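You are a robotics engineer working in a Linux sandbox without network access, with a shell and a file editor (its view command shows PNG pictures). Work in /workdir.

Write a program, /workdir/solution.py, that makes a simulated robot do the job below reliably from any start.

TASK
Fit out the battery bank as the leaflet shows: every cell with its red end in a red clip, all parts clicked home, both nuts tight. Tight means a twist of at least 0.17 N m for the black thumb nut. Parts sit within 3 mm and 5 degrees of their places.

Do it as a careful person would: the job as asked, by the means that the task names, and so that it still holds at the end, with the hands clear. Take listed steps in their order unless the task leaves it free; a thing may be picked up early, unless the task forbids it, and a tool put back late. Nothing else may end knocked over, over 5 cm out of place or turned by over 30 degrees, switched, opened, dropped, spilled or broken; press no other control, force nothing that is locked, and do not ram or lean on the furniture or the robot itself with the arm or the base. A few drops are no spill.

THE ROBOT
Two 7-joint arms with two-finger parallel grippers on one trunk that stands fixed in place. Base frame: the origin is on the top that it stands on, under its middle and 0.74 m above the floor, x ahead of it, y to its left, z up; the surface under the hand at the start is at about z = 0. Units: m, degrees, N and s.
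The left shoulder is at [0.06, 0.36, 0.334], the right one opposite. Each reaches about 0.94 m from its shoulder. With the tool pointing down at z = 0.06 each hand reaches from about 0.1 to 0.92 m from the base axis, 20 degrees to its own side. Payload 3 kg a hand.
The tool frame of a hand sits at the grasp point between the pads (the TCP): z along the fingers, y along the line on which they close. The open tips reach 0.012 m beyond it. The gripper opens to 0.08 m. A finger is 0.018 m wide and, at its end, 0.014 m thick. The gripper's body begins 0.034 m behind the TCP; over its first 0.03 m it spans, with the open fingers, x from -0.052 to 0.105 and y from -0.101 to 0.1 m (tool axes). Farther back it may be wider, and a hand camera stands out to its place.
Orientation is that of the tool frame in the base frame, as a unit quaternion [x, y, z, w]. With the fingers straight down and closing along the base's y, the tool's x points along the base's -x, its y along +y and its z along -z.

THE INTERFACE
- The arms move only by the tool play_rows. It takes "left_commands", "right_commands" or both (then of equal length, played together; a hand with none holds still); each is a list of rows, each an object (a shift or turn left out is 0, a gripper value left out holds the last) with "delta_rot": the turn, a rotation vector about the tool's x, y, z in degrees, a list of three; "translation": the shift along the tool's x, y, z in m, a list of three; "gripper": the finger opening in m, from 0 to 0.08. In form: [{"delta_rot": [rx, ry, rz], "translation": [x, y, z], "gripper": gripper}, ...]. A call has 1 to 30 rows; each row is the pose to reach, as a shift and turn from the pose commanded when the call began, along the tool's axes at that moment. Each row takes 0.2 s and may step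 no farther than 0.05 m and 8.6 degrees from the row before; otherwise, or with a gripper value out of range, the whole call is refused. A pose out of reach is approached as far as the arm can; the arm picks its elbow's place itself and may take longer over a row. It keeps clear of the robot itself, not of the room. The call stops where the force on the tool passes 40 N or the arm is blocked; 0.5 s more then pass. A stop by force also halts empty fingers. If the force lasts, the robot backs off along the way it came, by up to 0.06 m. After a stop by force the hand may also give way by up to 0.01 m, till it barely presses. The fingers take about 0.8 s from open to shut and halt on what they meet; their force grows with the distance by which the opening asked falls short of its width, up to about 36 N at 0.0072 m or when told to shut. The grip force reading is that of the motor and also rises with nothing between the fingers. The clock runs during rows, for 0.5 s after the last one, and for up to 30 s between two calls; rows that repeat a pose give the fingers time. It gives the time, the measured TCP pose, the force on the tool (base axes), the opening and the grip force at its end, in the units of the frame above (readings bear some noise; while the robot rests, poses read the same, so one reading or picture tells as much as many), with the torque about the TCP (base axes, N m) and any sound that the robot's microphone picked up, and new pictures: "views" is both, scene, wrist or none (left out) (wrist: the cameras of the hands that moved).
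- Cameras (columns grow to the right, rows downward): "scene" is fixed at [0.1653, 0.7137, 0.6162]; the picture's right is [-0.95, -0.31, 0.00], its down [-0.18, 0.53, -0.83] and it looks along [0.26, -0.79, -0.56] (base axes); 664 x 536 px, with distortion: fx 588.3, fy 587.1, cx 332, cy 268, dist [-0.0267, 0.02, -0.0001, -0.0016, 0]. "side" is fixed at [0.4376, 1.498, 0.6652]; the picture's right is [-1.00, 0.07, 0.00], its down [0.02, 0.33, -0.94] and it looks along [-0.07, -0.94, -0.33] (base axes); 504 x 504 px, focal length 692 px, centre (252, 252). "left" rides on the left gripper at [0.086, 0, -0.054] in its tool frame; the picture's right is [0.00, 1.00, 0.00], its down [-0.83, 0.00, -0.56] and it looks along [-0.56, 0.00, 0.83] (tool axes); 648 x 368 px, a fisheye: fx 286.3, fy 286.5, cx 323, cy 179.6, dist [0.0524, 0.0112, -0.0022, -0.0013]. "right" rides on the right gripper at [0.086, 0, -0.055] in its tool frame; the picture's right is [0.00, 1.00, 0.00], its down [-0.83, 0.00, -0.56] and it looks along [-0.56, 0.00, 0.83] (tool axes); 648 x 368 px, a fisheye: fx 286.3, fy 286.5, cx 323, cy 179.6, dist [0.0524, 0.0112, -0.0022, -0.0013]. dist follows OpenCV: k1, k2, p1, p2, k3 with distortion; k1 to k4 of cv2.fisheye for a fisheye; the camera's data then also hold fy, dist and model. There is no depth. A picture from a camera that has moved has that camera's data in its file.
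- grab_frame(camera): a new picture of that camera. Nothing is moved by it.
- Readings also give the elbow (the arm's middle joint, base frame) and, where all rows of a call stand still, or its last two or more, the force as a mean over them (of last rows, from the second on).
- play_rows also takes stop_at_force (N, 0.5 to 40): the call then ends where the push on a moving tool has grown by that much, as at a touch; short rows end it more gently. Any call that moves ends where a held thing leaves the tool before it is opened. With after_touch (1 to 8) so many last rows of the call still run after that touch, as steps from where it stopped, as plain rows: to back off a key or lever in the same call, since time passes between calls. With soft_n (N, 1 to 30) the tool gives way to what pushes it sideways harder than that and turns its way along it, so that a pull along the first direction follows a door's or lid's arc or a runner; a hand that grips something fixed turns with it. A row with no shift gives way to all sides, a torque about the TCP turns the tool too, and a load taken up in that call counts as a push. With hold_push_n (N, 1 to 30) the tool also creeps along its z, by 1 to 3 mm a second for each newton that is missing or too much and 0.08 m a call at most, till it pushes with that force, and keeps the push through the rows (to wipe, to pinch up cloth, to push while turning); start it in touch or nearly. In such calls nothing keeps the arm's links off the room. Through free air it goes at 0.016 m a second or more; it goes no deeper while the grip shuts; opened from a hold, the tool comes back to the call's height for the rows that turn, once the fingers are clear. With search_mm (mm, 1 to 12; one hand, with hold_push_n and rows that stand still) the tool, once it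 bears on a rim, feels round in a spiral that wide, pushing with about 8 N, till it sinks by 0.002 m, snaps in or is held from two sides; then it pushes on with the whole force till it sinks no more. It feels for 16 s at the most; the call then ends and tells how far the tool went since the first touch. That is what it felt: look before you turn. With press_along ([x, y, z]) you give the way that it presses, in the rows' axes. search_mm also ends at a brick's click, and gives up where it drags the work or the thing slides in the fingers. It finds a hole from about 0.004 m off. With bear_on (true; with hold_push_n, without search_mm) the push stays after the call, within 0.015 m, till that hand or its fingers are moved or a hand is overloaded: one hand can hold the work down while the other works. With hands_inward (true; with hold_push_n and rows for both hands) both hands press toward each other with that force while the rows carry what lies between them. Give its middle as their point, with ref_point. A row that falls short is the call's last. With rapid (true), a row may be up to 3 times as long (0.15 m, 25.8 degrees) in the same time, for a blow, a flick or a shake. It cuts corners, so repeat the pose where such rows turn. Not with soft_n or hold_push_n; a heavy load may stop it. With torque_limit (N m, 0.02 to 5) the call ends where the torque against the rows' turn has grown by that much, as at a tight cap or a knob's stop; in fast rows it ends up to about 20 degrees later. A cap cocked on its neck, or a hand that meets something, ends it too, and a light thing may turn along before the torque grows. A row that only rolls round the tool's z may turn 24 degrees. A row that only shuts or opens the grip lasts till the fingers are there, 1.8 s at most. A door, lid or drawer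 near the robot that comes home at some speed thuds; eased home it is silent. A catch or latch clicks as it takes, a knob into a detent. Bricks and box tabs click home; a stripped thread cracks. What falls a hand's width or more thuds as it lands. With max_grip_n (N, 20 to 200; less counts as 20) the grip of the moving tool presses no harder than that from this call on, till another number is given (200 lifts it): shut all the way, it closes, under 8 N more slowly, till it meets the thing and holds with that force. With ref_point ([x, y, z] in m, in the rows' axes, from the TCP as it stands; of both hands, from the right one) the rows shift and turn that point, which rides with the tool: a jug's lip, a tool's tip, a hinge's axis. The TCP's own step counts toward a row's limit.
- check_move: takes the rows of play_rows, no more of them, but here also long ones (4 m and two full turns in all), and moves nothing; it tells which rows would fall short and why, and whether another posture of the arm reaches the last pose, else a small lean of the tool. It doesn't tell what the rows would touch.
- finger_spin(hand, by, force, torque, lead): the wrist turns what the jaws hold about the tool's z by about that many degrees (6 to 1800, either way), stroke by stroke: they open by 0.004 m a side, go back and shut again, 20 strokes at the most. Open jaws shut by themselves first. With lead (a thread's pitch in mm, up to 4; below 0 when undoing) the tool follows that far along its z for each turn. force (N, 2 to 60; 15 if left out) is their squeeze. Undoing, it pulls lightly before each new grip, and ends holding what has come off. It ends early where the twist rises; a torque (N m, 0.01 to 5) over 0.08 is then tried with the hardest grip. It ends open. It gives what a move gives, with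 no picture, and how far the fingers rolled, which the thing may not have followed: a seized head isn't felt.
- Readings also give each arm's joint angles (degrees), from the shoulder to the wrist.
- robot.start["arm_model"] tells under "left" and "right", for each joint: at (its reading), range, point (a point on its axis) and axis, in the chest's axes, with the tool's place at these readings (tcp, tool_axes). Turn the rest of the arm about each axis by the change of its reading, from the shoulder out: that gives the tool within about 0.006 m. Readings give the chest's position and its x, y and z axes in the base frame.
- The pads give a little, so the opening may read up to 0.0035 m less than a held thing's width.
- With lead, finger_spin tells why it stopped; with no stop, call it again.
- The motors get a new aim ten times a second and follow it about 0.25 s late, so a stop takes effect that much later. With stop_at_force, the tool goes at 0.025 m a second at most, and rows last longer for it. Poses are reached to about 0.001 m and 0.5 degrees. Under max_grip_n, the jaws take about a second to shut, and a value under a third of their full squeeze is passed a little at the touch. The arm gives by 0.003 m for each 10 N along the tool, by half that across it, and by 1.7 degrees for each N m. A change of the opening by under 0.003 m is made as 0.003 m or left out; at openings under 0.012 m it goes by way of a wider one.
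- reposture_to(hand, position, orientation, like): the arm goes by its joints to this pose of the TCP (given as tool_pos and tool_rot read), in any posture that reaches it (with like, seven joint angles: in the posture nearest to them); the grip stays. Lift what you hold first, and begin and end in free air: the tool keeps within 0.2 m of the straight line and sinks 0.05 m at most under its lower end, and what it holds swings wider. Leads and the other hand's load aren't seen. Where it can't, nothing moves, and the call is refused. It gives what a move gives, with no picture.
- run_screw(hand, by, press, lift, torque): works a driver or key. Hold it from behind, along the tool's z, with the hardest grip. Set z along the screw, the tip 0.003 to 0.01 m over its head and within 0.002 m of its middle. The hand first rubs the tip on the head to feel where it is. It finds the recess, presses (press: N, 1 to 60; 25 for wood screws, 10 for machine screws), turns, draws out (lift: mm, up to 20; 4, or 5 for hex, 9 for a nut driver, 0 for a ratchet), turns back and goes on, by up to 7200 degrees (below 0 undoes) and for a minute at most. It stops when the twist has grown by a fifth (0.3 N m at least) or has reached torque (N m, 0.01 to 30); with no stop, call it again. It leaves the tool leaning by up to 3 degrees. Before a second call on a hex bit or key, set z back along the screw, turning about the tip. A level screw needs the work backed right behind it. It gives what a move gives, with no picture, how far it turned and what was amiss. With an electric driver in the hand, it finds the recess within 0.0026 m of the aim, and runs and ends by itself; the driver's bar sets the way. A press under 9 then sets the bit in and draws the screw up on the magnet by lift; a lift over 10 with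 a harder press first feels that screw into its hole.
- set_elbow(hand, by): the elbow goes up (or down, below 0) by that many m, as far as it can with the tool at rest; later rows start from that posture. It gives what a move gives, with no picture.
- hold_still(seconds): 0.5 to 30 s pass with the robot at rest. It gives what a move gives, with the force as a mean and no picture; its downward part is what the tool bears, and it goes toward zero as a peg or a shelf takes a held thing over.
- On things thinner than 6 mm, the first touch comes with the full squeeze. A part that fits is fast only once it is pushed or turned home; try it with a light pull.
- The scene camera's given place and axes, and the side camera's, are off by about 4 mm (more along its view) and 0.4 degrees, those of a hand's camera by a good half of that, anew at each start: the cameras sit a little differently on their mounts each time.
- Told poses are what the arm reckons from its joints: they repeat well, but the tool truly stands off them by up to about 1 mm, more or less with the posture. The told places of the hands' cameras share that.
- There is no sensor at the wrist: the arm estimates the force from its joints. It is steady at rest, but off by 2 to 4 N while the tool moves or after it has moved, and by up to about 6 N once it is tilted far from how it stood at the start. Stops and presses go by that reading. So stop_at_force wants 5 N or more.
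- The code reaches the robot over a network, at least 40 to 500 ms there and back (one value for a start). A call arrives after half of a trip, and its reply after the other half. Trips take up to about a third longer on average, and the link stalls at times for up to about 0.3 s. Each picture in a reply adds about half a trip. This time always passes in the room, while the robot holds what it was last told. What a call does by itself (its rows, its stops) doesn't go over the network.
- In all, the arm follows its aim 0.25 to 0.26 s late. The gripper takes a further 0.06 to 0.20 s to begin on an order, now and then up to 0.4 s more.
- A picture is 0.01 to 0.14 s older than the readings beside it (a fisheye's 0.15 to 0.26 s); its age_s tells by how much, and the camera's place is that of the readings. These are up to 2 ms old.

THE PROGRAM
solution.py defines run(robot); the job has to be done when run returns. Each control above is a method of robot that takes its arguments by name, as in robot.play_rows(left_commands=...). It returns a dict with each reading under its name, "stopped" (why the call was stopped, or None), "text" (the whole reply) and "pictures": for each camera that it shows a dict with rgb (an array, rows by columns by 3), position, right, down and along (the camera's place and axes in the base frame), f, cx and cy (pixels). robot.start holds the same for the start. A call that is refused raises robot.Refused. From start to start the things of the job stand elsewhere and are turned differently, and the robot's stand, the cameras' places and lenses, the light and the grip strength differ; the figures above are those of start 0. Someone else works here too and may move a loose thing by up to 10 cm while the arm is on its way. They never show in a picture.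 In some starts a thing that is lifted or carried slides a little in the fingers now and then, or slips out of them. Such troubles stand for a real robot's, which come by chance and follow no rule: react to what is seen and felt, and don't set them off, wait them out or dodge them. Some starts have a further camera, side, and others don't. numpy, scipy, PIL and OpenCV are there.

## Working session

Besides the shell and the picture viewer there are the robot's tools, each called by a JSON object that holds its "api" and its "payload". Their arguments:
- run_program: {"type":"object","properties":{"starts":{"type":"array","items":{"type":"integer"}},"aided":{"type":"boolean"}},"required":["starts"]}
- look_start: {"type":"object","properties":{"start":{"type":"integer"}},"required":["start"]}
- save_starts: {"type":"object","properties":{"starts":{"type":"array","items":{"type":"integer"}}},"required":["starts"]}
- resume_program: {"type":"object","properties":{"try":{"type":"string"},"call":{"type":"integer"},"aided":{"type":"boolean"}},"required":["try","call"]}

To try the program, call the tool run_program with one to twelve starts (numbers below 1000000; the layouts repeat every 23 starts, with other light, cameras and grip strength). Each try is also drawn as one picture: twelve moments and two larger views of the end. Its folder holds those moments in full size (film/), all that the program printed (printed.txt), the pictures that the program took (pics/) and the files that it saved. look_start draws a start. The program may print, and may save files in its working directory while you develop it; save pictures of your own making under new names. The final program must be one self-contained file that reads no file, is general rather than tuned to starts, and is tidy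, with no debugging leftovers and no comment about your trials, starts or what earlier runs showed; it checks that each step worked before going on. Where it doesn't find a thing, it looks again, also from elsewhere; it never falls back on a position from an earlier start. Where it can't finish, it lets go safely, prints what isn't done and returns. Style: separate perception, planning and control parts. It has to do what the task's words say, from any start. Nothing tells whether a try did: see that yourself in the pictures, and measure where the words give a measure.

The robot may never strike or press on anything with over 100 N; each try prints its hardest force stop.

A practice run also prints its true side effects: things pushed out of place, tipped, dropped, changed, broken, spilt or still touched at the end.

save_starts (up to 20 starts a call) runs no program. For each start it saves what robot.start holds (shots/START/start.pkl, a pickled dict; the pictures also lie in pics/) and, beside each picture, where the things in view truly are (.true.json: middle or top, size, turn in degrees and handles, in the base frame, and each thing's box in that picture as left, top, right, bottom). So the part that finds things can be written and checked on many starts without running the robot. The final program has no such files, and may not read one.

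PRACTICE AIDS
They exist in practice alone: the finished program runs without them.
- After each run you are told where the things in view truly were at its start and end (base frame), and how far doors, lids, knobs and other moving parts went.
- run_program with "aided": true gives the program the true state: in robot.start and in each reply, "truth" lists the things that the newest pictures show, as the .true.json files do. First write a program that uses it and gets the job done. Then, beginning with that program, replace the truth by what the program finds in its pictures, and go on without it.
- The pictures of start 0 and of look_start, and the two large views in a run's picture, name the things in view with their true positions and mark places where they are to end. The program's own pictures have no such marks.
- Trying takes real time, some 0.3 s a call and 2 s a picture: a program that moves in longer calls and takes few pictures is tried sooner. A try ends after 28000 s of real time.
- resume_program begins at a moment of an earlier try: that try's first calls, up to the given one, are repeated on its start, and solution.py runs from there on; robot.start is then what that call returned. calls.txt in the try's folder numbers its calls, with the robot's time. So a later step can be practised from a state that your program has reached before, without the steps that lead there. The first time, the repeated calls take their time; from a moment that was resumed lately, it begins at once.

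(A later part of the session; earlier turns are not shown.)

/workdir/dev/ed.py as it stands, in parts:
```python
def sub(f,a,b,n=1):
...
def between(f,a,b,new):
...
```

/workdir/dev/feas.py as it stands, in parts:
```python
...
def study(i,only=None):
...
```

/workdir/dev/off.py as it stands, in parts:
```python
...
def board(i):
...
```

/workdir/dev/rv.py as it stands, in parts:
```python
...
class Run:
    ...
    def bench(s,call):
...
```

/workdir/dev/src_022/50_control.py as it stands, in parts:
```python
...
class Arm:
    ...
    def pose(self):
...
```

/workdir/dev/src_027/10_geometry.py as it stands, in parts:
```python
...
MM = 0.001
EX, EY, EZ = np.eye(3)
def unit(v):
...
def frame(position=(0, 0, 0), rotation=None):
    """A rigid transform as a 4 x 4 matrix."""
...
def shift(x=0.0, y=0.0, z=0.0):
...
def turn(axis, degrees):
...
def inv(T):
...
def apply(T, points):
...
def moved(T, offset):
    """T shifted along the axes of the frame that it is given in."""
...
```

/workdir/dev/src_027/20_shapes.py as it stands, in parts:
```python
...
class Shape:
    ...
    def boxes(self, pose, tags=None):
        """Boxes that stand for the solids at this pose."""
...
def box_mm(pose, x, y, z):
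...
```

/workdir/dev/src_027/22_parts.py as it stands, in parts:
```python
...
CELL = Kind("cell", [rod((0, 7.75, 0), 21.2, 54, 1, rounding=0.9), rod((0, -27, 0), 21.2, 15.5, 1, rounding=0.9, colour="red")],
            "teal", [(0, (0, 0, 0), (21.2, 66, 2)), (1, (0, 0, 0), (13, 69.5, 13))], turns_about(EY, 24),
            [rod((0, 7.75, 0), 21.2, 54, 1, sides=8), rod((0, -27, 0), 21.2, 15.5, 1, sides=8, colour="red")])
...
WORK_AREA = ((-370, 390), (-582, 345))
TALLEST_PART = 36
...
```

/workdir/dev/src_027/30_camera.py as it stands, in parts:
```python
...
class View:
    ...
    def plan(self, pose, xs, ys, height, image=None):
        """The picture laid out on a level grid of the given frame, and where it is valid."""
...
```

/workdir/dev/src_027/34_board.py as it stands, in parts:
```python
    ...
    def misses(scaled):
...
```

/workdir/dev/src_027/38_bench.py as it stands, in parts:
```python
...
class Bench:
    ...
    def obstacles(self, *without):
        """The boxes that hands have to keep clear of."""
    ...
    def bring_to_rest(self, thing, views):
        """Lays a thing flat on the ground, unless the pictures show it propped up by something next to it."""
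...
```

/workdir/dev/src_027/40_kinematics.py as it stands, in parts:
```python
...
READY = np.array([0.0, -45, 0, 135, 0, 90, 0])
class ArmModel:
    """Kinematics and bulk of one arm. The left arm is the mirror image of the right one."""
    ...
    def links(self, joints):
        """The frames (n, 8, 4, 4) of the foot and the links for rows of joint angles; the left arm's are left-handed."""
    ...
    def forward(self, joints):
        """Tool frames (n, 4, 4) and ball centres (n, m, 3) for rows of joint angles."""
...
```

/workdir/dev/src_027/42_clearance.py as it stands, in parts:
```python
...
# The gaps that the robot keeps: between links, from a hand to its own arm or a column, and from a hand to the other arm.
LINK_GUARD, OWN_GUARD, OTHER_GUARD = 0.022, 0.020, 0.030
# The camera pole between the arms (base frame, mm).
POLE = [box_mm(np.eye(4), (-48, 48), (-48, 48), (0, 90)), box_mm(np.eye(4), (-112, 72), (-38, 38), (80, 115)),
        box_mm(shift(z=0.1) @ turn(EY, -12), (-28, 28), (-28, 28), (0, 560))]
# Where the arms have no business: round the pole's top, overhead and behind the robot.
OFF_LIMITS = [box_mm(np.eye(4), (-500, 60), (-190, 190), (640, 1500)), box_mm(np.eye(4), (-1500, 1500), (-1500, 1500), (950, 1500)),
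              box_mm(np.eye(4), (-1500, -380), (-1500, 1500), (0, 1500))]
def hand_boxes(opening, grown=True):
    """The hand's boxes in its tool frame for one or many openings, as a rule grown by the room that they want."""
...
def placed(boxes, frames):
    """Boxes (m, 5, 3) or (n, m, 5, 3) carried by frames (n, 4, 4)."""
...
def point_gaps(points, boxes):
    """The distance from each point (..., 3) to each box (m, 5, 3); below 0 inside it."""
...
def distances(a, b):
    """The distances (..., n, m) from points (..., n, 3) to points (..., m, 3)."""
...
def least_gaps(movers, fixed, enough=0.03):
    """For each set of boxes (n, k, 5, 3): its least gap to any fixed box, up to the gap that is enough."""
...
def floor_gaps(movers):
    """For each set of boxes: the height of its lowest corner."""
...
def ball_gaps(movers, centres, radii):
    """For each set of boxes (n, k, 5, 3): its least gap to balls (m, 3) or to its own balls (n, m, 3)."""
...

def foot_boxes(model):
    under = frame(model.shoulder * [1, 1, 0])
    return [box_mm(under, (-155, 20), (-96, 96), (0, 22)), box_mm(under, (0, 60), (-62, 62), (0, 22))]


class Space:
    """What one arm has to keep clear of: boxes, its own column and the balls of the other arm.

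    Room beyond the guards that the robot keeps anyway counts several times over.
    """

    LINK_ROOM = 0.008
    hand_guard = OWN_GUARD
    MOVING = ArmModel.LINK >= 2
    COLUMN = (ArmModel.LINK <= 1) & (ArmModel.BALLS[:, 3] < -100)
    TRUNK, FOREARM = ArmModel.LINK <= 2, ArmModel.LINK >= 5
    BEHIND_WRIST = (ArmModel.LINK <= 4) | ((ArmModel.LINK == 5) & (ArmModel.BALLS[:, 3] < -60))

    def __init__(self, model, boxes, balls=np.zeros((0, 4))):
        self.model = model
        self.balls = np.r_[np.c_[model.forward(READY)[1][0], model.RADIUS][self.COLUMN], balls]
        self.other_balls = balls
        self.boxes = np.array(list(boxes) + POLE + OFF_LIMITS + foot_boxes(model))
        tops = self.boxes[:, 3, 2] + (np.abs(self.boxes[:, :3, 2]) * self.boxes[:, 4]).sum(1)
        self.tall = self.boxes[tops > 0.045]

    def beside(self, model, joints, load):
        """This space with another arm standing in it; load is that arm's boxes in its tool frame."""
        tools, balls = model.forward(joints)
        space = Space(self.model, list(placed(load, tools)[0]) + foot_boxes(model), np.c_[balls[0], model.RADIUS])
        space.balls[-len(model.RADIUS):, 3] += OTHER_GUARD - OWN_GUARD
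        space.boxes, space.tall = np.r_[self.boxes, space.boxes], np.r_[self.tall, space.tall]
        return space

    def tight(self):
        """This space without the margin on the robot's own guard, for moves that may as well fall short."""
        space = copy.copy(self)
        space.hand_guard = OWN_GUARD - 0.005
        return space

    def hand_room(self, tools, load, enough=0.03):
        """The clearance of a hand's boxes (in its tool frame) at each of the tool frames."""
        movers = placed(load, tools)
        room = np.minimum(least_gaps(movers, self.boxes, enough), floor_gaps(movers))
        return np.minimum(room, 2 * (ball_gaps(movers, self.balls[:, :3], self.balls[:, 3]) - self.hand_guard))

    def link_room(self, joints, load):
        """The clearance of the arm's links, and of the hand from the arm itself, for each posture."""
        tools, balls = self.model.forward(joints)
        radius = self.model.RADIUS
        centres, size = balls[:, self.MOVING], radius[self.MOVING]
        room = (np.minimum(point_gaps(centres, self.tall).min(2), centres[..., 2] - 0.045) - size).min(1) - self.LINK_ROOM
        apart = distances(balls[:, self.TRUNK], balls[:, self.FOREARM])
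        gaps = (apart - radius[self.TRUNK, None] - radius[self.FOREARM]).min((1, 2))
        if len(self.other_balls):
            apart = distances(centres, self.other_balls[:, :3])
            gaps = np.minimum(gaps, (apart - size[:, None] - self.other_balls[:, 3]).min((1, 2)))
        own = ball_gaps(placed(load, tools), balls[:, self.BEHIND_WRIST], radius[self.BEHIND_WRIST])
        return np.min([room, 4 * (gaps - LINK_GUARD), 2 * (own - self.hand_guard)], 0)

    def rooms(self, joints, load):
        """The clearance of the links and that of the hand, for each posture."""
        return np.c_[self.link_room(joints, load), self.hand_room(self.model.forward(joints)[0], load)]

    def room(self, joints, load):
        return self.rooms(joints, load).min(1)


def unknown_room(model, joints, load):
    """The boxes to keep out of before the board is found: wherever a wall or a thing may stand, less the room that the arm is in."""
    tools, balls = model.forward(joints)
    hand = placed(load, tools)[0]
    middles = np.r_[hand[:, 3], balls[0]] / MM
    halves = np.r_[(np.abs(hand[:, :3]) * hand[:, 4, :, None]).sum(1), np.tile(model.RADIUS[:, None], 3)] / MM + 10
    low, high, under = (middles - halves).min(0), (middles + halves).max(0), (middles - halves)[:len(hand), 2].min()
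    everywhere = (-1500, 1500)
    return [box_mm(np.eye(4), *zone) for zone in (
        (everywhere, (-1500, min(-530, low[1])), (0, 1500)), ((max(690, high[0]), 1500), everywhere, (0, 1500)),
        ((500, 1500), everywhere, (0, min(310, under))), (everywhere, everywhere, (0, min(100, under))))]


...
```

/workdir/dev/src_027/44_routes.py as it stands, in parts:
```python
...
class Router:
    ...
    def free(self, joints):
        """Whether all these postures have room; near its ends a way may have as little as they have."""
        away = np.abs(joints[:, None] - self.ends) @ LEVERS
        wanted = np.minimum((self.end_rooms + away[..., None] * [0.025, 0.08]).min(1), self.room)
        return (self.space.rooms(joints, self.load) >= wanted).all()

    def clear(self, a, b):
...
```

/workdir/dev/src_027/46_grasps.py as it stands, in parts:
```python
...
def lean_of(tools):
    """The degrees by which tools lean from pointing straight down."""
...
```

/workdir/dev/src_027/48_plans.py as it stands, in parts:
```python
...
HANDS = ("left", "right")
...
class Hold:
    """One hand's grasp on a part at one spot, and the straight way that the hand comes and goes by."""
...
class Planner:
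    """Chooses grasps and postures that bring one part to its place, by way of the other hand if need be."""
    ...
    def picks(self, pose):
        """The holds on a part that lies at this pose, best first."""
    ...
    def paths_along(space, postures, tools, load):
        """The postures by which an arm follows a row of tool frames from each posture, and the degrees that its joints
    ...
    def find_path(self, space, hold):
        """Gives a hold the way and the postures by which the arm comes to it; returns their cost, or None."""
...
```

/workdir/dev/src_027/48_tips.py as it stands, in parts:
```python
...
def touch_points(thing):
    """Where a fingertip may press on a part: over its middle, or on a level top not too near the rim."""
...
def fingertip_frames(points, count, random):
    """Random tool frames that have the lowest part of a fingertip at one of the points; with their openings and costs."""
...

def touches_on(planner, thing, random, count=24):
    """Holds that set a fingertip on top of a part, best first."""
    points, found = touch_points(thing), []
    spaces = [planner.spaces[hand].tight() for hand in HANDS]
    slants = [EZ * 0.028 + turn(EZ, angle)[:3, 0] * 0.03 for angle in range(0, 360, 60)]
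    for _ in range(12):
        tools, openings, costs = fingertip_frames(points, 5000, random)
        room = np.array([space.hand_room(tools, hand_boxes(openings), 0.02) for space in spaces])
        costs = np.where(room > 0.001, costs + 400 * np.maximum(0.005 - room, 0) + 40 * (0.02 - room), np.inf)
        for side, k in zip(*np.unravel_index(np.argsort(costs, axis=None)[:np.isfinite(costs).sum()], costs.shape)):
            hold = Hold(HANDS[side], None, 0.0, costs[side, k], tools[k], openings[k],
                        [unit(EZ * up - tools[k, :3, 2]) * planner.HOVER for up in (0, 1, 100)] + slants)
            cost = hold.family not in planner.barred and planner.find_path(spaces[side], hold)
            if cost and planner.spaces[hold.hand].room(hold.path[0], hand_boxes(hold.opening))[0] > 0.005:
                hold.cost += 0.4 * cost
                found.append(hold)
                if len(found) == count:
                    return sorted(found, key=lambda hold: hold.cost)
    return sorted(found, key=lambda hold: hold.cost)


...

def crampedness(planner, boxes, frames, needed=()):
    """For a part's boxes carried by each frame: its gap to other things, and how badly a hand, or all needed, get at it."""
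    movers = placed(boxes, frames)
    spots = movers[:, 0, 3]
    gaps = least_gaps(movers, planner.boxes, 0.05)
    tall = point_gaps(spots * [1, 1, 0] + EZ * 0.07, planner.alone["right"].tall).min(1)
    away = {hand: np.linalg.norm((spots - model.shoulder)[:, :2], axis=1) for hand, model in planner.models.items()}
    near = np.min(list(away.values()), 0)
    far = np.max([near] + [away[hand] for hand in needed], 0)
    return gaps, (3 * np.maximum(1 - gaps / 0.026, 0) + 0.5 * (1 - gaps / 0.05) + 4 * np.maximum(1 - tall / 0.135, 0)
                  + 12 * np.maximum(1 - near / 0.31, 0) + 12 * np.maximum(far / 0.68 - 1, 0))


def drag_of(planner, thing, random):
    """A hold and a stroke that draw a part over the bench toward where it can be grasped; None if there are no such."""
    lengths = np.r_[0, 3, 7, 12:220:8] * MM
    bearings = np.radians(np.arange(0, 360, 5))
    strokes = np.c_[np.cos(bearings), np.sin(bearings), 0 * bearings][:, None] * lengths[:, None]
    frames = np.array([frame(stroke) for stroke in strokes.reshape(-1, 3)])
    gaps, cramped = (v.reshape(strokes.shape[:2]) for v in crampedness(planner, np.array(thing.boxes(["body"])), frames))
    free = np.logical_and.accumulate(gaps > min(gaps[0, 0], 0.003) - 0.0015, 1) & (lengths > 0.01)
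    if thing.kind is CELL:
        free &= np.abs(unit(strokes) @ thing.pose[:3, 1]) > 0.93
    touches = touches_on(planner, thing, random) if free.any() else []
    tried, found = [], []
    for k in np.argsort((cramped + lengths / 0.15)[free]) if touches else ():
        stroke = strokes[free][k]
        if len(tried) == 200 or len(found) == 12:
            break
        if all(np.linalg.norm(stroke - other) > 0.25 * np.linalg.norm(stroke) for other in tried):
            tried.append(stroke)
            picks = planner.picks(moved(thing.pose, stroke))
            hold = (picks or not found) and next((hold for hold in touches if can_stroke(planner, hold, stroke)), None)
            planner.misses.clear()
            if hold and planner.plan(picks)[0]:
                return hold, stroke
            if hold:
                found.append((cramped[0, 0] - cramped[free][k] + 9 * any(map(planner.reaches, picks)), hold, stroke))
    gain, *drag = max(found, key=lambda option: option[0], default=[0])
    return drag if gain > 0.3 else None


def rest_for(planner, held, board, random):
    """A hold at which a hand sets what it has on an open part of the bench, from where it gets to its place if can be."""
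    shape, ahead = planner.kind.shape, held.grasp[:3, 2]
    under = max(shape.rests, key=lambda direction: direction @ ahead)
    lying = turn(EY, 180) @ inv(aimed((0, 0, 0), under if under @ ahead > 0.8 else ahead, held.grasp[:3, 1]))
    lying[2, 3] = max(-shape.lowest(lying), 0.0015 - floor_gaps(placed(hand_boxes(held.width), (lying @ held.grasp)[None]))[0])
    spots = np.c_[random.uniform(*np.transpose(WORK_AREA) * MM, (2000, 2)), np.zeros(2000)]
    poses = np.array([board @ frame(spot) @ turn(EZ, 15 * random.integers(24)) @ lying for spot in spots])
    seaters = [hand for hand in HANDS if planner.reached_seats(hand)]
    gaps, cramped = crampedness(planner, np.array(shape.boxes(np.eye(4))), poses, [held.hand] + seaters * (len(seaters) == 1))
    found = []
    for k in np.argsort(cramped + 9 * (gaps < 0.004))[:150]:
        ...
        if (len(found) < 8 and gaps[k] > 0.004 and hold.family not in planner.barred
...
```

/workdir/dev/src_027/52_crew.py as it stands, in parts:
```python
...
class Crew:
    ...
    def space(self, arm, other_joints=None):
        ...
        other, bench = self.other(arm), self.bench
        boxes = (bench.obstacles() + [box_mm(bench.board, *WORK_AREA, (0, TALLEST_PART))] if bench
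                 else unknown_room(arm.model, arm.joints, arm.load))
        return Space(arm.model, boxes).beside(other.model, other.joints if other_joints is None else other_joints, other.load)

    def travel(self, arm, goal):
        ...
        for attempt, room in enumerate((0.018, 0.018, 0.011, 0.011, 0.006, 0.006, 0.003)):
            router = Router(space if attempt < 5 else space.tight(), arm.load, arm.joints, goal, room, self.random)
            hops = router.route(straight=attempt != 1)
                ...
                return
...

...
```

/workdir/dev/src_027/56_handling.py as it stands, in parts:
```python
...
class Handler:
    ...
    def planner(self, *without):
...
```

```bash
cd /workdir; awk "/=== step 0 /{f=1} /=== step 3 /{f=0} f" runs/027_start27/log.txt | grep -E "^(===|inspect|plan|drag)" | cut -c1-130 | head -24; cd dev; cat > z34.py <<'EOF'
from rv import *
from ld import _M
r=Run('027_start27'); b=r.bench(99)
place=b.board@shift(0.036,-0.04,0.029)
cells=[t for t in b.loose if t.kind is CELL and abs(apply(inv(b.board),t.spot)[1]-0.193)<0.01]
for th in cells:
    print((apply(inv(b.board),th.spot)*1000).round(1),th.pose[:3,1].round(3),th.inspected)
    P=Planner(_M,b.obstacles(th),{h:READY for h in HANDS},CELL,place)
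    tools=th.pose@P.grasps.frames; keep=(lean_of(tools)<66)&(np.abs(tools[:,2,1])<0.6)
    tools=tools[keep]; w=P.grasps.widths[keep]; fl=floor_gaps(placed(hand_boxes(w),tools)); tools=tools[fl>0.0008]; w=w[fl>0.0008]
    room=least_gaps(placed(hand_boxes(w+0.003),tools),P.boxes,0.03); print('  picks',len(P.picks(th.pose)))
    for k in np.argsort(-room)[:3]:
        g=[least_gaps(placed(hand_boxes(w[k]+0.003),tools[[k]]),P.boxes[[j]],0.03)[0] for j in range(len(P.boxes))]; j=np.argmin(g)
        print('  room %.1f'%(room[k]*1000),lean_of(tools[k]).round(),(apply(inv(b.board),tools[k,:3,3])*1000).round(),tools[k,:3,1].round(2),'box',(apply(inv(b.board),P.boxes[j,3])*1000).round(),(P.boxes[j,4]*1000).round(1),P.boxes[j,0].round(2))
EOF
export OMP_NUM_THREADS=1 OPENBLAS_NUM_THREADS=1; python z34.py; sed -n '/def obstacles/,/^    def /p' ../src/38_bench.py; sed -n '/    def boxes/,/^    def /p' ../src/20_shapes.py
```

```text
=== step 0 cell call 39 t 66
inspect cell [ 55.7 135.   12.7] -> cell [ 55.9 135.2  10.5] cr 1.15 lead 983 flat 1 err [-0.1  0.4  0.6] tilt 112/27 2.9s view 41
plan cell 384 [('r', 70, 80, 7), ('l', 21, None, False)] 2.3s
plan cell 1 [('r', 70, None, False), ('l', 21, None, False)] 0.8s
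plan cell 1 [('l', 21, None, False), ('l', 21, 31, 0)] 0.0s
=== step 1 cell call 71 t 154
inspect cell [ -3.5 194.6  17.6] -> cell [ -2.7 192.9  17.6] cr 1.09 lead 1180 flat 1 err [ 0.3  0.1 -0.3] tilt 142/4 1.6s view 73
plan cell 0 None 0.0s
inspect cell [ 34.9 194.   17.6] -> cell [ 35.4 192.9  17.6] cr 1.04 lead 1192 flat 1 err [ 0.5  0.1 -1.3] tilt 97/4 0.9s view 75
plan cell 0 None 0.0s
inspect cell [-43.2 192.9  17.6] -> cell [-42.6 192.4  17.6] cr 1.08 lead 1136 flat 1 err [ 0.4 -0.5 -0.3] tilt 127/4 0.9s view 77
plan cell 0 None 0.0s
inspect cell [185.5 219.8  17.1] -> cell [189.  219.   10.5] cr 1.18 lead 1208 flat 1 err [ 0.   0.2 -0.4] tilt 97/0 0.9s view 79
plan cell 148 [('l', 21, 37, 8), ('l', 21, 24, 0)] 0.1s
plan cell 1 [('l', 21, None, False), ('l', 21, 24, 0)] 0.0s
=== step 2 cell call 98 t 205
inspect cell [-234.8  254.5   15.4] -> cell [-235.   256.8   10.5] cr 1.16 lead 1158 flat 1 err [ 0.  -0.  -0.4] tilt 98/0 0.9s vi
plan cell 0 None 0.0s
plan cell 6 [('r', 21, 37, 7), ('l', 21, None, False)] 0.8s
drag ('left', np.float64(16.0), np.float64(0.08), array([  9.,  38.,  49., 149., -70.,  12., -36.]), array([51.2,  9. ,  0. ])) 2.
inspect cell [-184.3  265.8   10.5] -> None 1.7s view 116
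inspect cell [-232.7  262.5   11.7] -> cell [-231.9  262.1   10.5] cr 1.31 lead 1333 flat 1 err [ 0.1 -0.8  0.6] tilt 23/27 1.0s v
plan cell 0 None 0.0s
plan cell 0 None 0.0s
[ -2.7 192.9  17.6] [ 0.003  1.    -0.   ] True
  picks 0
  room -0.1 17.0 [ -4. 201.  26.] [-0.99  0.   -0.13] box [-43. 219.  18.] [9.8 7.8 9.8] [ 0.61 -0.   -0.79]
  room -0.1 17.0 [ -4. 198.  26.] [-0.99  0.   -0.13] box [-43. 185.  18.] [ 9.8 27.   9.8] [ 0.61 -0.   -0.79]
  room -0.1 17.0 [ -4. 195.  26.] [-0.99  0.   -0.13] box [-43. 185.  18.] [ 9.8 27.   9.8] [ 0.61 -0.   -0.79]
[ 35.4 192.9  17.6] [-0.02  1.   -0.  ] True
  picks 0
  room -0.2 8.0 [ 37. 187.  26.] [-0.99 -0.02  0.13] box [ -3. 201.  18.] [ 9.8 27.   9.8] [-0.79  0.   -0.61]
  room -0.2 8.0 [ 37. 190.  26.] [-0.99 -0.02  0.13] box [ -3. 201.  18.] [ 9.8 27.   9.8] [-0.79  0.   -0.61]
  room -0.3 8.0 [ 37. 193.  26.] [-0.99 -0.02  0.13] box [ -3. 201.  18.] [ 9.8 27.   9.8] [-0.79  0.   -0.61]
[-42.6 192.4  17.6] [-0. -1.  0.] True
  picks 0
  room 0.1 17.0 [-44. 201.  26.] [-0.99  0.   -0.13] box [ -3. 201.  18.] [ 9.8 27.   9.8] [-0.79  0.   -0.61]
  room 0.1 31.0 [-44. 200.  25.] [-0.99  0.   -0.13] box [ -3. 201.  18.] [ 9.8 27.   9.8] [-0.79  0.   -0.61]
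  room 0.1 17.0 [-44. 198.  26.] [-0.99  0.   -0.13] box [ -3. 201.  18.] [ 9.8 27.   9.8] [-0.79  0.   -0.61]
    def obstacles(self, *without):
        """The boxes that hands have to keep clear of."""
        return (BOARD.boxes(self.board) + FITTINGS.boxes(self.board) + surroundings(self.board, self.leaflet)
                + [b for thing in self.loose + self.seated if thing not in without for b in thing.boxes()])

    def furnish(self, view):
    def boxes(self, pose, tags=None):
        """Boxes that stand for the solids at this pose."""
        return [box(pose, s.low + s.slack, s.high - s.slack) for s in self.solids
                if (s.tag in tags if tags else s.tag != "print")]


def box(pose, low, high):
    """An oriented box as a 5 x 3 array: its three axes, its centre and its half sizes."""
    low, high = np.asarray(low, float), np.asarray(high, float)
    return np.r_[pose[:3, :3].T, [apply(pose, (low + high) / 2)], [(high - low) / 2]]


def box_mm(pose, x, y, z):
    return box(pose, *(np.array([x, y, z]).T * MM))


def ground_under(points, boxes):
    """For each point: the height of the highest of some upright boxes under it, or 0."""
    local = np.einsum("mij,...mj->...mi", boxes[:, :2, :2], points[..., None, :2] - boxes[:, 3, :2])
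    return ((np.abs(local) <= boxes[:, 4, :2]).all(-1) * (boxes[:, 3, 2] + boxes[:, 4, 2])).max(-1)
```

```bash
cd /workdir; cat src/10_geometry.py | sed -n '1,63p'; sed -n '/^def credence/,$p' src/38_bench.py
```

```text
# ======================================================================================
# Geometry
# ======================================================================================

MM = 0.001
EX, EY, EZ = np.eye(3)


def unit(v):
    v = np.asarray(v, float)
    return v / (np.linalg.norm(v, axis=-1, keepdims=True) + 1e-12)


def frame(position=(0, 0, 0), rotation=None):
    """A rigid transform as a 4 x 4 matrix."""
    T = np.eye(4)
    T[:3, 3] = position
    if rotation is not None:
        T[:3, :3] = rotation
    return T


def shift(x=0.0, y=0.0, z=0.0):
    return frame((x, y, z))


def turn(axis, degrees):
    return twist(np.r_[0, 0, 0, unit(axis) * np.radians(degrees)])


def twist(v):
    """The transform of a shift v[:3] and a rotation vector v[3:]."""
    return frame(v[:3], cv2.Rodrigues(np.asarray(v[3:6], float))[0])


def untwist(T):
    return np.r_[T[:3, 3], Rotation.from_matrix(T[:3, :3]).as_rotvec()]


def inv(T):
    return frame(-T[:3, 3] @ T[:3, :3], T[:3, :3].T)


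def apply(T, points):
    return np.asarray(points, float) @ T[:3, :3].T + T[:3, 3]


def moved(T, offset):
    """T shifted along the axes of the frame that it is given in."""
    return frame(T[:3, 3] + offset, T[:3, :3])


def aimed(position, z, y):
    """The frame with the z axis given and its y axis as near to y as can be."""
    z = unit(z)
    x = unit(np.cross(y, z))
    return frame(position, np.c_[x, np.cross(z, x), z])


def gap(A, B):
    """The distance (m) and the angle (degrees) between two frames."""
    d = untwist(inv(A) @ B)
    return np.linalg.norm(d[:3]), np.degrees(np.linalg.norm(d[3:]))
def credence(kind, views, pose):
    """How surely the pictures show such a part there: about 1 where they do, 0 or less where they don't."""
    return likelihood(kind, views, pose) / (np.mean([colour_fit(view, kind, pose)[1] for view in views]) + 100)


def shows(view, thing):
    """False if this picture would have to show the thing about where it is thought to be, and doesn't."""
    pose = refine([view], thing.kind.shape, thing.pose, (6, 4, 3), near_pose(thing.pose, [0.003] * 3 + [0.1] * 3))[0]
    fit, area = colour_fit(view, thing.kind, pose)
    return area < 200 or fit > 0 or credence(thing.kind, [view], pose) > 0.1


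class Bench:
    """The board, the leaflet and the parts, with a map of the colours that the pictures showed round the board."""

    GRID = 0.003
    HEIGHT = 0.011
    KEPT_VIEWS = 16

    def __init__(self, board, robot_feet):
        self.board, self.leaflet, self.feet = board, None, list(robot_feet)
        self.loose, self.seated, self.views, self.changes = [], [], [], []
        self.random = np.random.default_rng(2)
        xs, ys = (np.arange(low, high, self.GRID / MM) * MM for low, high in WORK_AREA)
        self.grid = apply(board, np.stack(np.broadcast_arrays(xs[:, None], ys[None, :], 0), -1))
        self.level_map()
        self.map = {kind.colour: np.zeros(self.grid.shape[:2], np.float32) for kind, _ in STEPS}
        self.known = {colour: np.zeros_like(plan) for colour, plan in self.map.items()}
        self.interest = np.ones(self.grid.shape[:2])

    def floors(self):
        """The upright boxes that a part may lie on."""
        return np.array(BOARD.boxes(self.board, ["plate", "socket"]) + FITTINGS.boxes(self.board, ["rack", "stand"])
                        + [b for thing in self.seated for b in thing.boxes(["body", "clear"])])

    def level_map(self):
        self.grid[..., 2] = ground_under(self.grid, self.floors()) + self.HEIGHT

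    def add_seated(self, thing):
        self.seated.append(thing)
        self.level_map()
        for colour in thing.kind.colours & set(self.map):
            self.map[colour][self.around(thing.spot, 0.07)] = 0

    def scenery(self):
        """The boxes of all that is known and not loose, and their tones."""
        groups = [(BOARD.boxes(self.board, ["plate", "socket", "post"]), GREY), (FITTINGS.boxes(self.board), WOODEN),
                  (BOARD.boxes(self.board, ["clip"]), GREY | TONES["red"]), (self.feet, GREY),
                  (surroundings(self.board, self.leaflet)[:-1 if self.leaflet is None else None], MOTLEY)]
        groups += [(thing.boxes(["body"]), GREY | sum(TONES[colour] for colour in thing.kind.colours)) for thing in self.seated]
        return [b for boxes, _ in groups for b in boxes], [tone for boxes, tone in groups for _ in boxes]

    def obstacles(self, *without):
        """The boxes that hands have to keep clear of."""
        return (BOARD.boxes(self.board) + FITTINGS.boxes(self.board) + surroundings(self.board, self.leaflet)
                + [b for thing in self.loose + self.seated if thing not in without for b in thing.boxes()])

    def furnish(self, view):
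        """Tells a view which known things are before it."""
        boxes, tones = self.scenery()
        view.boxes, view.tones = np.array(boxes + view.hands), np.array(tones + [GREY] * len(view.hands))
        view.cache.pop(("backdrop",), None)

    def spot_leaflet(self, views):
        self.leaflet = None
        for view in views:
            self.furnish(view)
        self.leaflet = find_leaflet(views, self.board, self.random)

    def take_in(self, view):
        """Lays a picture over the map; the nearer and steeper its look, the more it counts."""
        self.furnish(view)
        sight = view.eye - self.grid
        distance = np.linalg.norm(sight, axis=-1).astype(np.float32)
        pixels = view.project(self.grid).astype(np.float32)
        worth = np.minimum((0.25 / distance) ** 2 * (sight[..., 2] / distance) ** 2, 1) * view.inside(pixels)
        depth, tone = (cv2.remap(image, pixels, None, cv2.INTER_NEAREST) for image in view.backdrop())
        for colour, plan in self.map.items():
            weight = worth * (depth > distance - 0.012) * (tone & TONES[colour] == 0)
            shown = np.maximum(cv2.remap(evidence(view, colour), pixels, None, cv2.INTER_LINEAR), 0 if colour in HUES else -0.5)
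            plan += (shown - plan) * weight / (weight + self.known[colour] + 1e-6)
            self.known[colour] = np.minimum(self.known[colour] + weight, 1.2)
        view.number = self.views[-1].number + 1 if self.views else 0
        self.views = self.views[1 - self.KEPT_VIEWS:] + [view]
        for older in self.views[:-4]:
            older.cache = {key: kept for key, kept in older.cache.items() if key[0] == "backdrop"}

    def around(self, spot, radius):
        return np.linalg.norm(self.grid[..., :2] - spot[:2], axis=-1) < radius

    def forget(self, spot, radius):
        """Things may have changed round a spot: the pictures so far no longer tell of it."""
        self.changes.append((self.views[-1].number, spot, radius))
        for colour in self.map:
            self.known[colour][self.around(spot, radius)] = 0
        self.interest[self.around(spot, radius)] = 1

    def views_of(self, spot, count=3):
        """The best pictures of a spot since things last changed there."""
        since = max((number for number, centre, radius in self.changes if np.linalg.norm((centre - spot)[:2]) < radius), default=-1)
        ring = spot + np.array([(0, 0, 0), (1, 1, 0), (1, -1, 0), (-1, 1, 0), (-1, -1, 0)]) * 0.012 + EZ * 0.008
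        rated = [(view.sees(ring).mean() ** 2 * unit(view.eye - spot)[2] / np.linalg.norm(view.eye - spot), view)
                 for view in self.views if view.number > since]
        rated.sort(key=lambda pair: -pair[0])
        return [view for worth, view in rated[:count] if worth > 0.25 * rated[0][0]]

    def identify(self, colour, spot, views, thorough, known=None):
        """The likeliest part of this colour at a spot, or None; a thing that is known to be there is tried first."""
        placed_kinds = [thing.kind for thing in self.seated]
        kinds = {kind for kind, _ in STEPS
                 if kind.colour == colour and placed_kinds.count(kind) < sum(k is kind for k, _ in STEPS)}
        level = ground_under(spot, self.floors())
        fits = [(*fit, kind) for kind in sorted(kinds, key=lambda kind: kind.name) if views
                for fit in fit_part(kind, views, spot, level, self.random, thorough,
                                    [known.pose] if known and known.kind is kind else [])]
        if not fits:
            return None
        best, pose, kind = max(fits, key=lambda fit: fit[0])
        rivals = [value for value, other, k in fits if k is not kind or turned_apart(kind, pose, other) > 20]
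        thing = Thing(kind, pose, credence(kind, views, pose), best - max(rivals + [0]), thorough)
        if thing.credence <= 0.2:
            return None
        if thorough:
            self.bring_to_rest(thing, views)
        return thing

    def bring_to_rest(self, thing, views):
        """Lays a thing flat on the ground, unless the pictures show it propped up by something next to it."""
        thing.pose, free = polished(thing.kind, views, thing.pose, on_bench(thing.kind, thing.pose, 0.0002))
        pose, flat = lying_flat(thing.kind, views, thing.pose, self.floors()) or (None, -np.inf)
        if pose is not None:
            own, floor = np.array([thing.kind.shape.boxes(pose)]), thing.kind.shape.lowest(pose)
            others = self.obstacles(*[other for other in self.loose if np.linalg.norm(other.spot - thing.spot) < 0.012])
            props = np.array([b for b in others if b[3, 2] + np.abs(b[:3, 2]) @ b[4] > floor + 0.002])
            if free - flat < (0.07 if least_gaps(own, props)[0] < 0.003 else 0.3) * abs(free):
                thing.pose, thing.flat = pose, True

    def review(self, thing, views):
        """Puts right what is known of a thing's neighbours, from close pictures of it."""
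        own = np.array([thing.boxes()])
        for other in [other for other in self.loose if other is not thing]:
            seen = [view for view in views if view.sees(other.spot[None] + EZ * 0.008)[0]]
            if seen and least_gaps(own, np.array(other.boxes()), 0.05)[0] < 0.035:
                if other.inspected and shows(seen[-1], other):
                    continue
                self.loose.remove(other)
                other = self.identify(other.kind.colour, other.spot, seen, True, other)
                if other and not self.clashes(other):
                    self.loose.append(other)
        self.take_stock(region=self.around(thing.spot, thing.kind.radius + 0.06))

    def clashes(self, thing):
        """The known loose things that a new one would lie inside."""
        own = np.array([thing.boxes(["body"])])
        return [other for other in self.loose if least_gaps(own, np.array(other.boxes(["body"])), 0.0)[0] < -0.004]

    def take_stock(self, colours=None, region=True):
        """Adds the parts that the map shows and no known thing accounts for."""
        for colour in colours or self.map:
            plan = np.maximum(self.map[colour], 0) * np.minimum(self.known[colour] / 0.05, 1) * region
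            for thing in self.loose:
                if colour in thing.kind.colours:
                    plan[self.footprint(thing)] = 0
            for _ in range(10):
                blurred = cv2.GaussianBlur(plan.astype(np.float32), (0, 0), 0.005 / self.GRID)
                if blurred.max() < 0.22:
                    break
                spot = self.grid[np.unravel_index(blurred.argmax(), blurred.shape)]
                thing = self.identify(colour, spot, self.views_of(spot), False)
                plan[self.around(spot, 0.016)] = 0
                if thing and not self.clashes(thing):
                    self.loose.append(thing)
                    plan[self.footprint(thing)] = 0

    def footprint(self, thing):
        near = self.around(thing.spot, 0.06)
        near[near] = point_gaps(self.grid[near], np.array(thing.boxes(["body"]))).min(1) < 0.009
        return near

    def least_known(self, colour):
        """The middle of the patch that most wants another look, and how much it does (0 to 1)."""
        boxes, tones = self.scenery()
        coarse = self.grid[::3, ::3]
        open_ground = point_gaps(coarse, np.array(boxes)[np.array(tones) & TONES[colour] > 0]).min(-1) > 0.012
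        want = np.maximum(1 - self.known[colour] / 0.5, 0)[::3, ::3] * self.interest[::3, ::3] * open_ground
        want = cv2.GaussianBlur(want, (0, 0), 0.05 / (3 * self.GRID), borderType=cv2.BORDER_CONSTANT) * open_ground
        spot = coarse[np.unravel_index(want.argmax(), want.shape)]
        self.interest[self.around(spot, 0.09)] *= 0.4
        return spot, want.max()
```

```bash
cd /workdir/dev; grep -n "tight()\|hand_guard\|\.balls\b" ../src/*.py | grep -v "view\.\|self.balls = np.zeros" | cut -c1-150; python - <<'EOF'
from ed import *
between('42_clearance.py','class Space:','def unknown_room','''class Space:
    """What one arm has to keep clear of: boxes, the ground, its own column and the balls of the other arm.

    Room beyond the guards that the robot keeps anyway counts several times over.
    """

    LINK_ROOM = 0.008
    MOVING = ArmModel.LINK >= 2
    COLUMN = (ArmModel.LINK <= 1) & (ArmModel.BALLS[:, 3] < -100)
    TRUNK, FOREARM = ArmModel.LINK <= 2, ArmModel.LINK >= 5
    BEHIND_WRIST = (ArmModel.LINK <= 4) | ((ArmModel.LINK == 5) & (ArmModel.BALLS[:, 3] < -60))

    def __init__(self, model, boxes, ground=0.0):
        self.model, self.ground, self.margin = model, ground, 0.0
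        self.column = np.c_[model.forward(READY)[1][0], model.RADIUS][self.COLUMN]
        self.other_balls = np.zeros((0, 4))
        self.boxes = np.array(list(boxes) + POLE + OFF_LIMITS + foot_boxes(model))
        tops = self.boxes[:, 3, 2] + (np.abs(self.boxes[:, :3, 2]) * self.boxes[:, 4]).sum(1)
        self.tall = self.boxes[tops > 0.045]

    def beside(self, model, joints, load):
        """This space with another arm standing in it; load is that arm's boxes in its tool frame."""
        tools, balls = model.forward(joints)
        space = Space(self.model, [*self.boxes, *placed(load, tools)[0], *foot_boxes(model)], self.ground)
        space.other_balls = np.c_[balls[0], model.RADIUS]
        return space

    def guarded(self, margin):
        """This space with a margin on the gaps that the arm keeps from itself; below 0 for moves that may fall short."""
        space = copy.copy(self)
        space.margin = margin
        return space

    def hand_rooms(self, tools, load, enough=0.03):
        """The clearance of a hand's boxes (in its tool frame) at each of the tool frames: from things, ground and arms."""
        movers, balls = placed(load, tools), np.r_[self.column, self.other_balls]
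        guards = np.repeat([OWN_GUARD + self.margin, OTHER_GUARD + min(self.margin, 0)], [len(self.column), len(self.other_balls)])
        return np.c_[least_gaps(movers, self.boxes, enough), floor_gaps(movers) - self.ground,
                     2 * ball_gaps(movers, balls[:, :3], balls[:, 3] + guards)]

    def hand_room(self, tools, load, enough=0.03):
        return self.hand_rooms(tools, load, enough).min(1)

    def link_room(self, joints, load):
        """The clearance of the arm's links, and of the hand from the arm itself, for each posture."""
        tools, balls = self.model.forward(joints)
        radius = self.model.RADIUS
        centres, size = balls[:, self.MOVING], radius[self.MOVING]
        room = (np.minimum(point_gaps(centres, self.tall).min(2), centres[..., 2] - 0.045) - size).min(1) - self.LINK_ROOM
        apart = distances(balls[:, self.TRUNK], balls[:, self.FOREARM])
        gaps = (apart - radius[self.TRUNK, None] - radius[self.FOREARM]).min((1, 2)) - max(self.margin, 0)
        if len(self.other_balls):
            apart = distances(centres, self.other_balls[:, :3])
            gaps = np.minimum(gaps, (apart - size[:, None] - self.other_balls[:, 3]).min((1, 2)))
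        own = ball_gaps(placed(load, tools), balls[:, self.BEHIND_WRIST], radius[self.BEHIND_WRIST])
        return np.min([room, 4 * (gaps - LINK_GUARD), 2 * (own - OWN_GUARD - self.margin)], 0)

    def rooms(self, joints, load):
        """The clearance of the links and the three of the hand, for each posture."""
        return np.c_[self.link_room(joints, load), self.hand_rooms(self.model.forward(joints)[0], load)]

    def room(self, joints, load):
        return self.rooms(joints, load).min(1)


''')
sub('42_clearance.py',"""        self.boxes = np.array(list(boxes) + POLE + OFF_LIMITS + foot_boxes(model))
        tops = self.boxes[:, 3, 2] + (np.abs(self.boxes[:, :3, 2]) * self.boxes[:, 4]).sum(1)
        self.tall = self.boxes[tops > 0.045]
""","""        self.boxes = np.array(list(boxes) + POLE + OFF_LIMITS + foot_boxes(model))
        self.tall = tall_ones(self.boxes)
""")
sub('42_clearance.py',"""        space = Space(self.model, [*self.boxes, *placed(load, tools)[0], *foot_boxes(model)], self.ground)
        space.other_balls = np.c_[balls[0], model.RADIUS]
""","""        space = copy.copy(self)
        space.boxes = np.r_[self.boxes, placed(load, tools)[0], foot_boxes(model)]
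        space.tall, space.other_balls = tall_ones(space.boxes), np.c_[balls[0], model.RADIUS]
""")
sub('42_clearance.py',"def foot_boxes(model):",'''def tall_ones(boxes):
    """The boxes that stand high enough to be in the way of an arm's links."""
    return boxes[boxes[:, 3, 2] + (np.abs(boxes[:, :3, 2]) * boxes[:, 4]).sum(1) > 0.045]


def foot_boxes(model):''')
sub('42_clearance.py',"LINK_GUARD, OWN_GUARD, OTHER_GUARD = 0.022, 0.020, 0.030\n","""LINK_GUARD, OWN_GUARD, OTHER_GUARD = 0.022, 0.020, 0.030
# Margins on those gaps, from one that is safe to one that the robot may not allow.
GUARD_MARGINS = (0.012, 0.006, 0.0, -0.005)
""")
sub('44_routes.py',"* [0.025, 0.08])","* [0.025, 0.08, 0.08, 0.08])")
sub('52_crew.py',"""        boxes = (bench.obstacles() + [box_mm(bench.board, *WORK_AREA, (0, TALLEST_PART))] if bench
                 else unknown_room(arm.model, arm.joints, arm.load))
        return Space(arm.model, boxes).beside(""","""        boxes = bench.obstacles() if bench else unknown_room(arm.model, arm.joints, arm.load)
        return Space(arm.model, boxes, TALLEST_PART * MM).beside(""")
sub('52_crew.py',"space.tight()","space.guarded(GUARD_MARGINS[-1])")
sub('38_bench.py',"""            self.bring_to_rest(thing, views)
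        return thing
""","""            self.bring_to_rest(thing, views)
        if kind is CELL:
            thing.pose = thing.pose @ turn(EY, np.degrees(np.arctan2(thing.pose[2, 0], thing.pose[2, 2])))
        return thing
""")
between('48_tips.py','def touches_on(','def crampedness(','''def touches_on(planner, thing, margin, random, count=24):
    """Holds that set a fingertip on top of a part, best first."""
    points, found = touch_points(thing), []
    spaces = [planner.spaces[hand].guarded(margin) for hand in HANDS]
    slants = [EZ * 0.028 + turn(EZ, angle)[:3, 0] * 0.03 for angle in range(0, 360, 60)]
    for _ in range(8):
        tools, openings, costs = fingertip_frames(points, 5000, random)
        room = np.array([space.hand_room(tools, hand_boxes(openings), 0.02) for space in spaces])
        costs = np.where(room > 0.001, costs + 400 * np.maximum(0.005 - room, 0) + 40 * (0.02 - room), np.inf)
        for side, k in zip(*np.unravel_index(np.argsort(costs, axis=None)[:np.isfinite(costs).sum()], costs.shape)):
            hold = Hold(HANDS[side], None, 0.0, costs[side, k], tools[k], openings[k],
                        [unit(EZ * up - tools[k, :3, 2]) * planner.HOVER for up in (0, 1, 100)] + slants)
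            cost = hold.family not in planner.barred and planner.find_path(spaces[side], hold)
            if cost and planner.spaces[hold.hand].room(hold.path[0], hand_boxes(hold.opening))[0] > 0.005:
                hold.cost += 0.4 * cost
                found.append(hold)
                if len(found) == count:
                    return sorted(found, key=lambda hold: hold.cost)
    return sorted(found, key=lambda hold: hold.cost)


def stroke_frames(hold, stroke):
    """Tool frames along a level stroke from a hold and up from its end."""
    shifts = np.r_[np.linspace(0 * stroke, stroke, int(np.linalg.norm(stroke) / 0.012) + 2), [stroke + hold.way / 2, stroke + hold.way]]
    return np.array([moved(hold.tool, offset) for offset in shifts])


def can_stroke(planner, hold, stroke, margin):
    """Whether the arm has room to make a stroke from a hold and to lift off."""
    space, tools, load = planner.spaces[hold.hand].guarded(margin), stroke_frames(hold, stroke), hand_boxes(hold.opening)
    return space.hand_room(tools, load, 0.002).min() > 0.001 and planner.paths_along(space, hold.path[-1:], tools, load)[1].any()


''')
between('48_tips.py','def drag_of(','def rest_for(','''def strokes_for(planner, thing):
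    """Unlike strokes along which a part is free to slide, best first, each with how much less cramped it leaves the part."""
    lengths = np.r_[0, 3, 7, 12:220:8] * MM
    bearings = np.radians(np.arange(0, 360, 5))
    strokes = np.c_[np.cos(bearings), np.sin(bearings), 0 * bearings][:, None] * lengths[:, None]
    frames = np.array([frame(stroke) for stroke in strokes.reshape(-1, 3)])
    gaps, cramped = (v.reshape(strokes.shape[:2]) for v in crampedness(planner, np.array(thing.boxes(["body"])), frames))
    free = np.logical_and.accumulate(gaps > min(gaps[0, 0], 0.003) - 0.0015, 1) & (lengths > 0.01)
    if thing.kind is CELL:
        free &= np.abs(unit(strokes) @ thing.pose[:3, 1]) > 0.99
    strokes, gains, found = strokes[free], cramped[0, 0] - cramped[free], []
    for k in np.argsort(np.linalg.norm(strokes, axis=1) / 0.15 - gains):
        if len(found) < 200 and all(np.linalg.norm(strokes[k] - other) > 0.25 * np.linalg.norm(strokes[k]) for other, _ in found):
            found.append((strokes[k], gains[k]))
    return found


def drag_of(planner, thing, random):
    """A hold and a stroke that draw a part over the bench toward where it can be grasped; None if there are no such."""
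    strokes = strokes_for(planner, thing)
    for margin in GUARD_MARGINS if strokes else ():
        touches, found = touches_on(planner, thing, margin, random), []
        for stroke, gain in strokes if touches else ():
            picks = planner.picks(moved(thing.pose, stroke))
            hold = (picks or not found) and next((hold for hold in touches if can_stroke(planner, hold, stroke, margin)), None)
            planner.misses.clear()
            if hold and planner.plan(picks)[0]:
                return hold, stroke
            if hold:
                found.append((gain + 9 * any(map(planner.reaches, picks)), hold, stroke))
            if len(found) == 12:
                break
        gain, *drag = max(found, key=lambda option: option[0], default=[0])
        if gain > 0.3:
            return drag
    return None


''')
EOF
cat > z35.py <<'EOF'
import feas
from feas import *
from ld import _M
import ld
G=drag_of.__globals__; _t=G['touches_on']; S={}
def t2(p,th,m,r): x=_t(p,th,m,r); S['m']=m; S['log']=S.get('log','')+' %d:%d'%(m*1000,len(x)); return x
G['touches_on']=t2
_d=drag_of
def d2(p,th,r):
    t=time.time(); S['log']=''; x=_d(p,th,r)
    print('    ',th.kind.name,S['log'],x and (x[0].hand,int(lean_of(x[0].tool)),float(x[0].opening),x[0].path[-1].round().astype(int).tolist(),(x[1][:2]*1000).round().astype(int).tolist()),'%.0fs'%(time.time()-t),flush=True); return x
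feas.drag_of=d2
for a in sys.argv[1:]:
    i,s=a.split(':'); feas.study(int(i),[int(k) for k in s.split(',')])
EOF
export OMP_NUM_THREADS=1 OPENBLAS_NUM_THREADS=1; (python z35.py 4:13 1:17 3:14 7:10 9:15 12:15 13:15 > /tmp/a1.txt 2>&1 &) ; python z35.py 15:9,15 16:15 17:10 18:13 19:10 21:13 22:9,14 > /tmp/a2.txt 2>&1; sleep 20; cat /tmp/a1.txt /tmp/a2.txt | cut -c1-200
```

```text
../src/30_camera.py:47:        self.hands, self.balls = [], np.zeros((0, 4))
../src/30_camera.py:94:            depths = ray_depths(self.eye, unit(sight), self.boxes, self.balls).min(1)
../src/30_camera.py:103:        depths = ray_depths(self.eye, self.rays(pixels.reshape(-1, 2)), self.boxes, self.balls)
../src/30_camera.py:105:        tone = np.r_[self.tones, np.full(len(self.balls), GREY)][depths.argmin(1)].reshape(depth.shape)
../src/42_clearance.py:111:    hand_guard = OWN_GUARD
../src/42_clearance.py:119:        self.balls = np.r_[np.c_[model.forward(READY)[1][0], model.RADIUS][self.COLUMN], balls]
../src/42_clearance.py:129:        space.balls[-len(model.RADIUS):, 3] += OTHER_GUARD - OWN_GUARD
../src/42_clearance.py:136:        space.hand_guard = OWN_GUARD - 0.005
../src/42_clearance.py:143:        return np.minimum(room, 2 * (ball_gaps(movers, self.balls[:, :3], self.balls[:, 3]) - self.hand_guard))
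../src/42_clearance.py:157:        return np.min([room, 4 * (gaps - LINK_GUARD), 2 * (own - self.hand_guard)], 0)
../src/48_tips.py:37:    spaces = [planner.spaces[hand].tight() for hand in HANDS]
../src/48_tips.py:59:    space, load = planner.spaces[hold.hand].tight(), hand_boxes(hold.opening)
../src/49_viewpoints.py:40:    usable = (space.hand_room(tools, load) > 0.022) & in_sight(target, eyes, space.boxes, space.balls)
../src/52_crew.py:31:            router = Router(space if attempt < 5 else space.tight(), arm.load, arm.joints, goal, room, self.random)
     yellow fuse  12:0 6:0 0:4 ('right', 14, 0.08, [43, 22, -24, 165, 151, -4, 35], [-18, -211]) 21s
4 yef:<131 r14o:212 rl15/0>[28]
     isolator link  12:24 ('right', 37, 0.08, [96, 58, -60, 170, 66, 50, -63], [42, -91]) 2s
1 isl:<147 r38o:100 rl22/0>[12]
     green fuse  12:0 6:8 ('right', 36, 0.08, [79, 69, -59, 170, 77, 67, -68], [18, -211]) 11s
3 grf:<115 r37o:211 rl14/0>[19]
     purple relay  12:24 ('right', 49, 0.08, [-23, 10, 1, 166, -29, 54, 12], [18, -211]) 2s
7 pur:<136 r50o:211 rl15/29>[9]
     orange fuse  12:10 ('right', 36, 0.08, [63, 50, -60, 170, 61, 49, -58], [-55, -205]) 10s
9 orf:<133 r37o:212 rlr0/15>[18]
     orange fuse  12:0 6:0 0:1 ('right', 58, 0.08, [-52, 17, 0, 166, -40, 56, 25], [52, 5]) 14s
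     orange fuse  12:24 ('right', 44, 0.08, [66, 55, -63, 171, 58, 58, -206], [37, -37]) 3s
12 orf:<114 r59o:52 r44o:52 rl29/14>[31]
     orange fuse  12:24 ('right', 8, 0.08, [-6, 11, -3, 166, 156, 7, 73], [82, -57]) 2s
13 orf:<157 r9o:100 rl14/0>[9]
     black relay  12:24 ('left', 8, 0.08, [42, 80, 63, 66, -79, 70, -120], [177, 31]) 3s
     orange fuse  12:24 ('left', 24, 0.08, [56, 43, 25, 118, -94, 5, 72], [76, 108]) 3s
15 blr:<151 l9o:180 rl14/0>[12] orf:<144 l24o:132 lr30/14>[11]
     orange fuse  12:12 ('right', 49, 0.08, [-33, 15, 1, 167, -36, 48, 12], [117, -42]) 4s
16 orf:<119 r49o:123 rl14/0>[13]
     purple relay  12:24 ('right', 5, 0.08, [-35, 9, -15, 166, 158, 1, 0], [-90, -192]) 3s
17 pur:<154 r6o:211 rlr0/0>[10]
     yellow fuse  12:24 ('left', 32, 0.08, [57, 54, 23, 96, 31, 10, 91], [107, -90]) 4s
18 yef:<131 l33o:140 lr14/0>[13]
     purple relay  12:24 ('right', 41, 0.0, [-111, -87, 111, 164, 76, 106, -92], [196, 0]) 3s
19 pur:<141 r42:196 rl14/0>[13]
     yellow fuse  12:10 ('right', 36, 0.08, [69, 62, -60, 170, 72, 59, -66], [-18, -211]) 7s
21 yef:<125 r37o:212 rl14/0>[16]
     black relay  12:24 ('right', 48, 0.0, [-23, 11, -3, 167, -19, 50, -2], [16, -58]) 7s
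     green fuse  12:24 ('left', 24, 0.08, [49, 41, 32, 121, -98, 23, 90], [64, 77]) 5s
22 blr:<151 r48:60 rlr45/0>[19] grf:<123 l24o:100 lrl15/0>[13]
```

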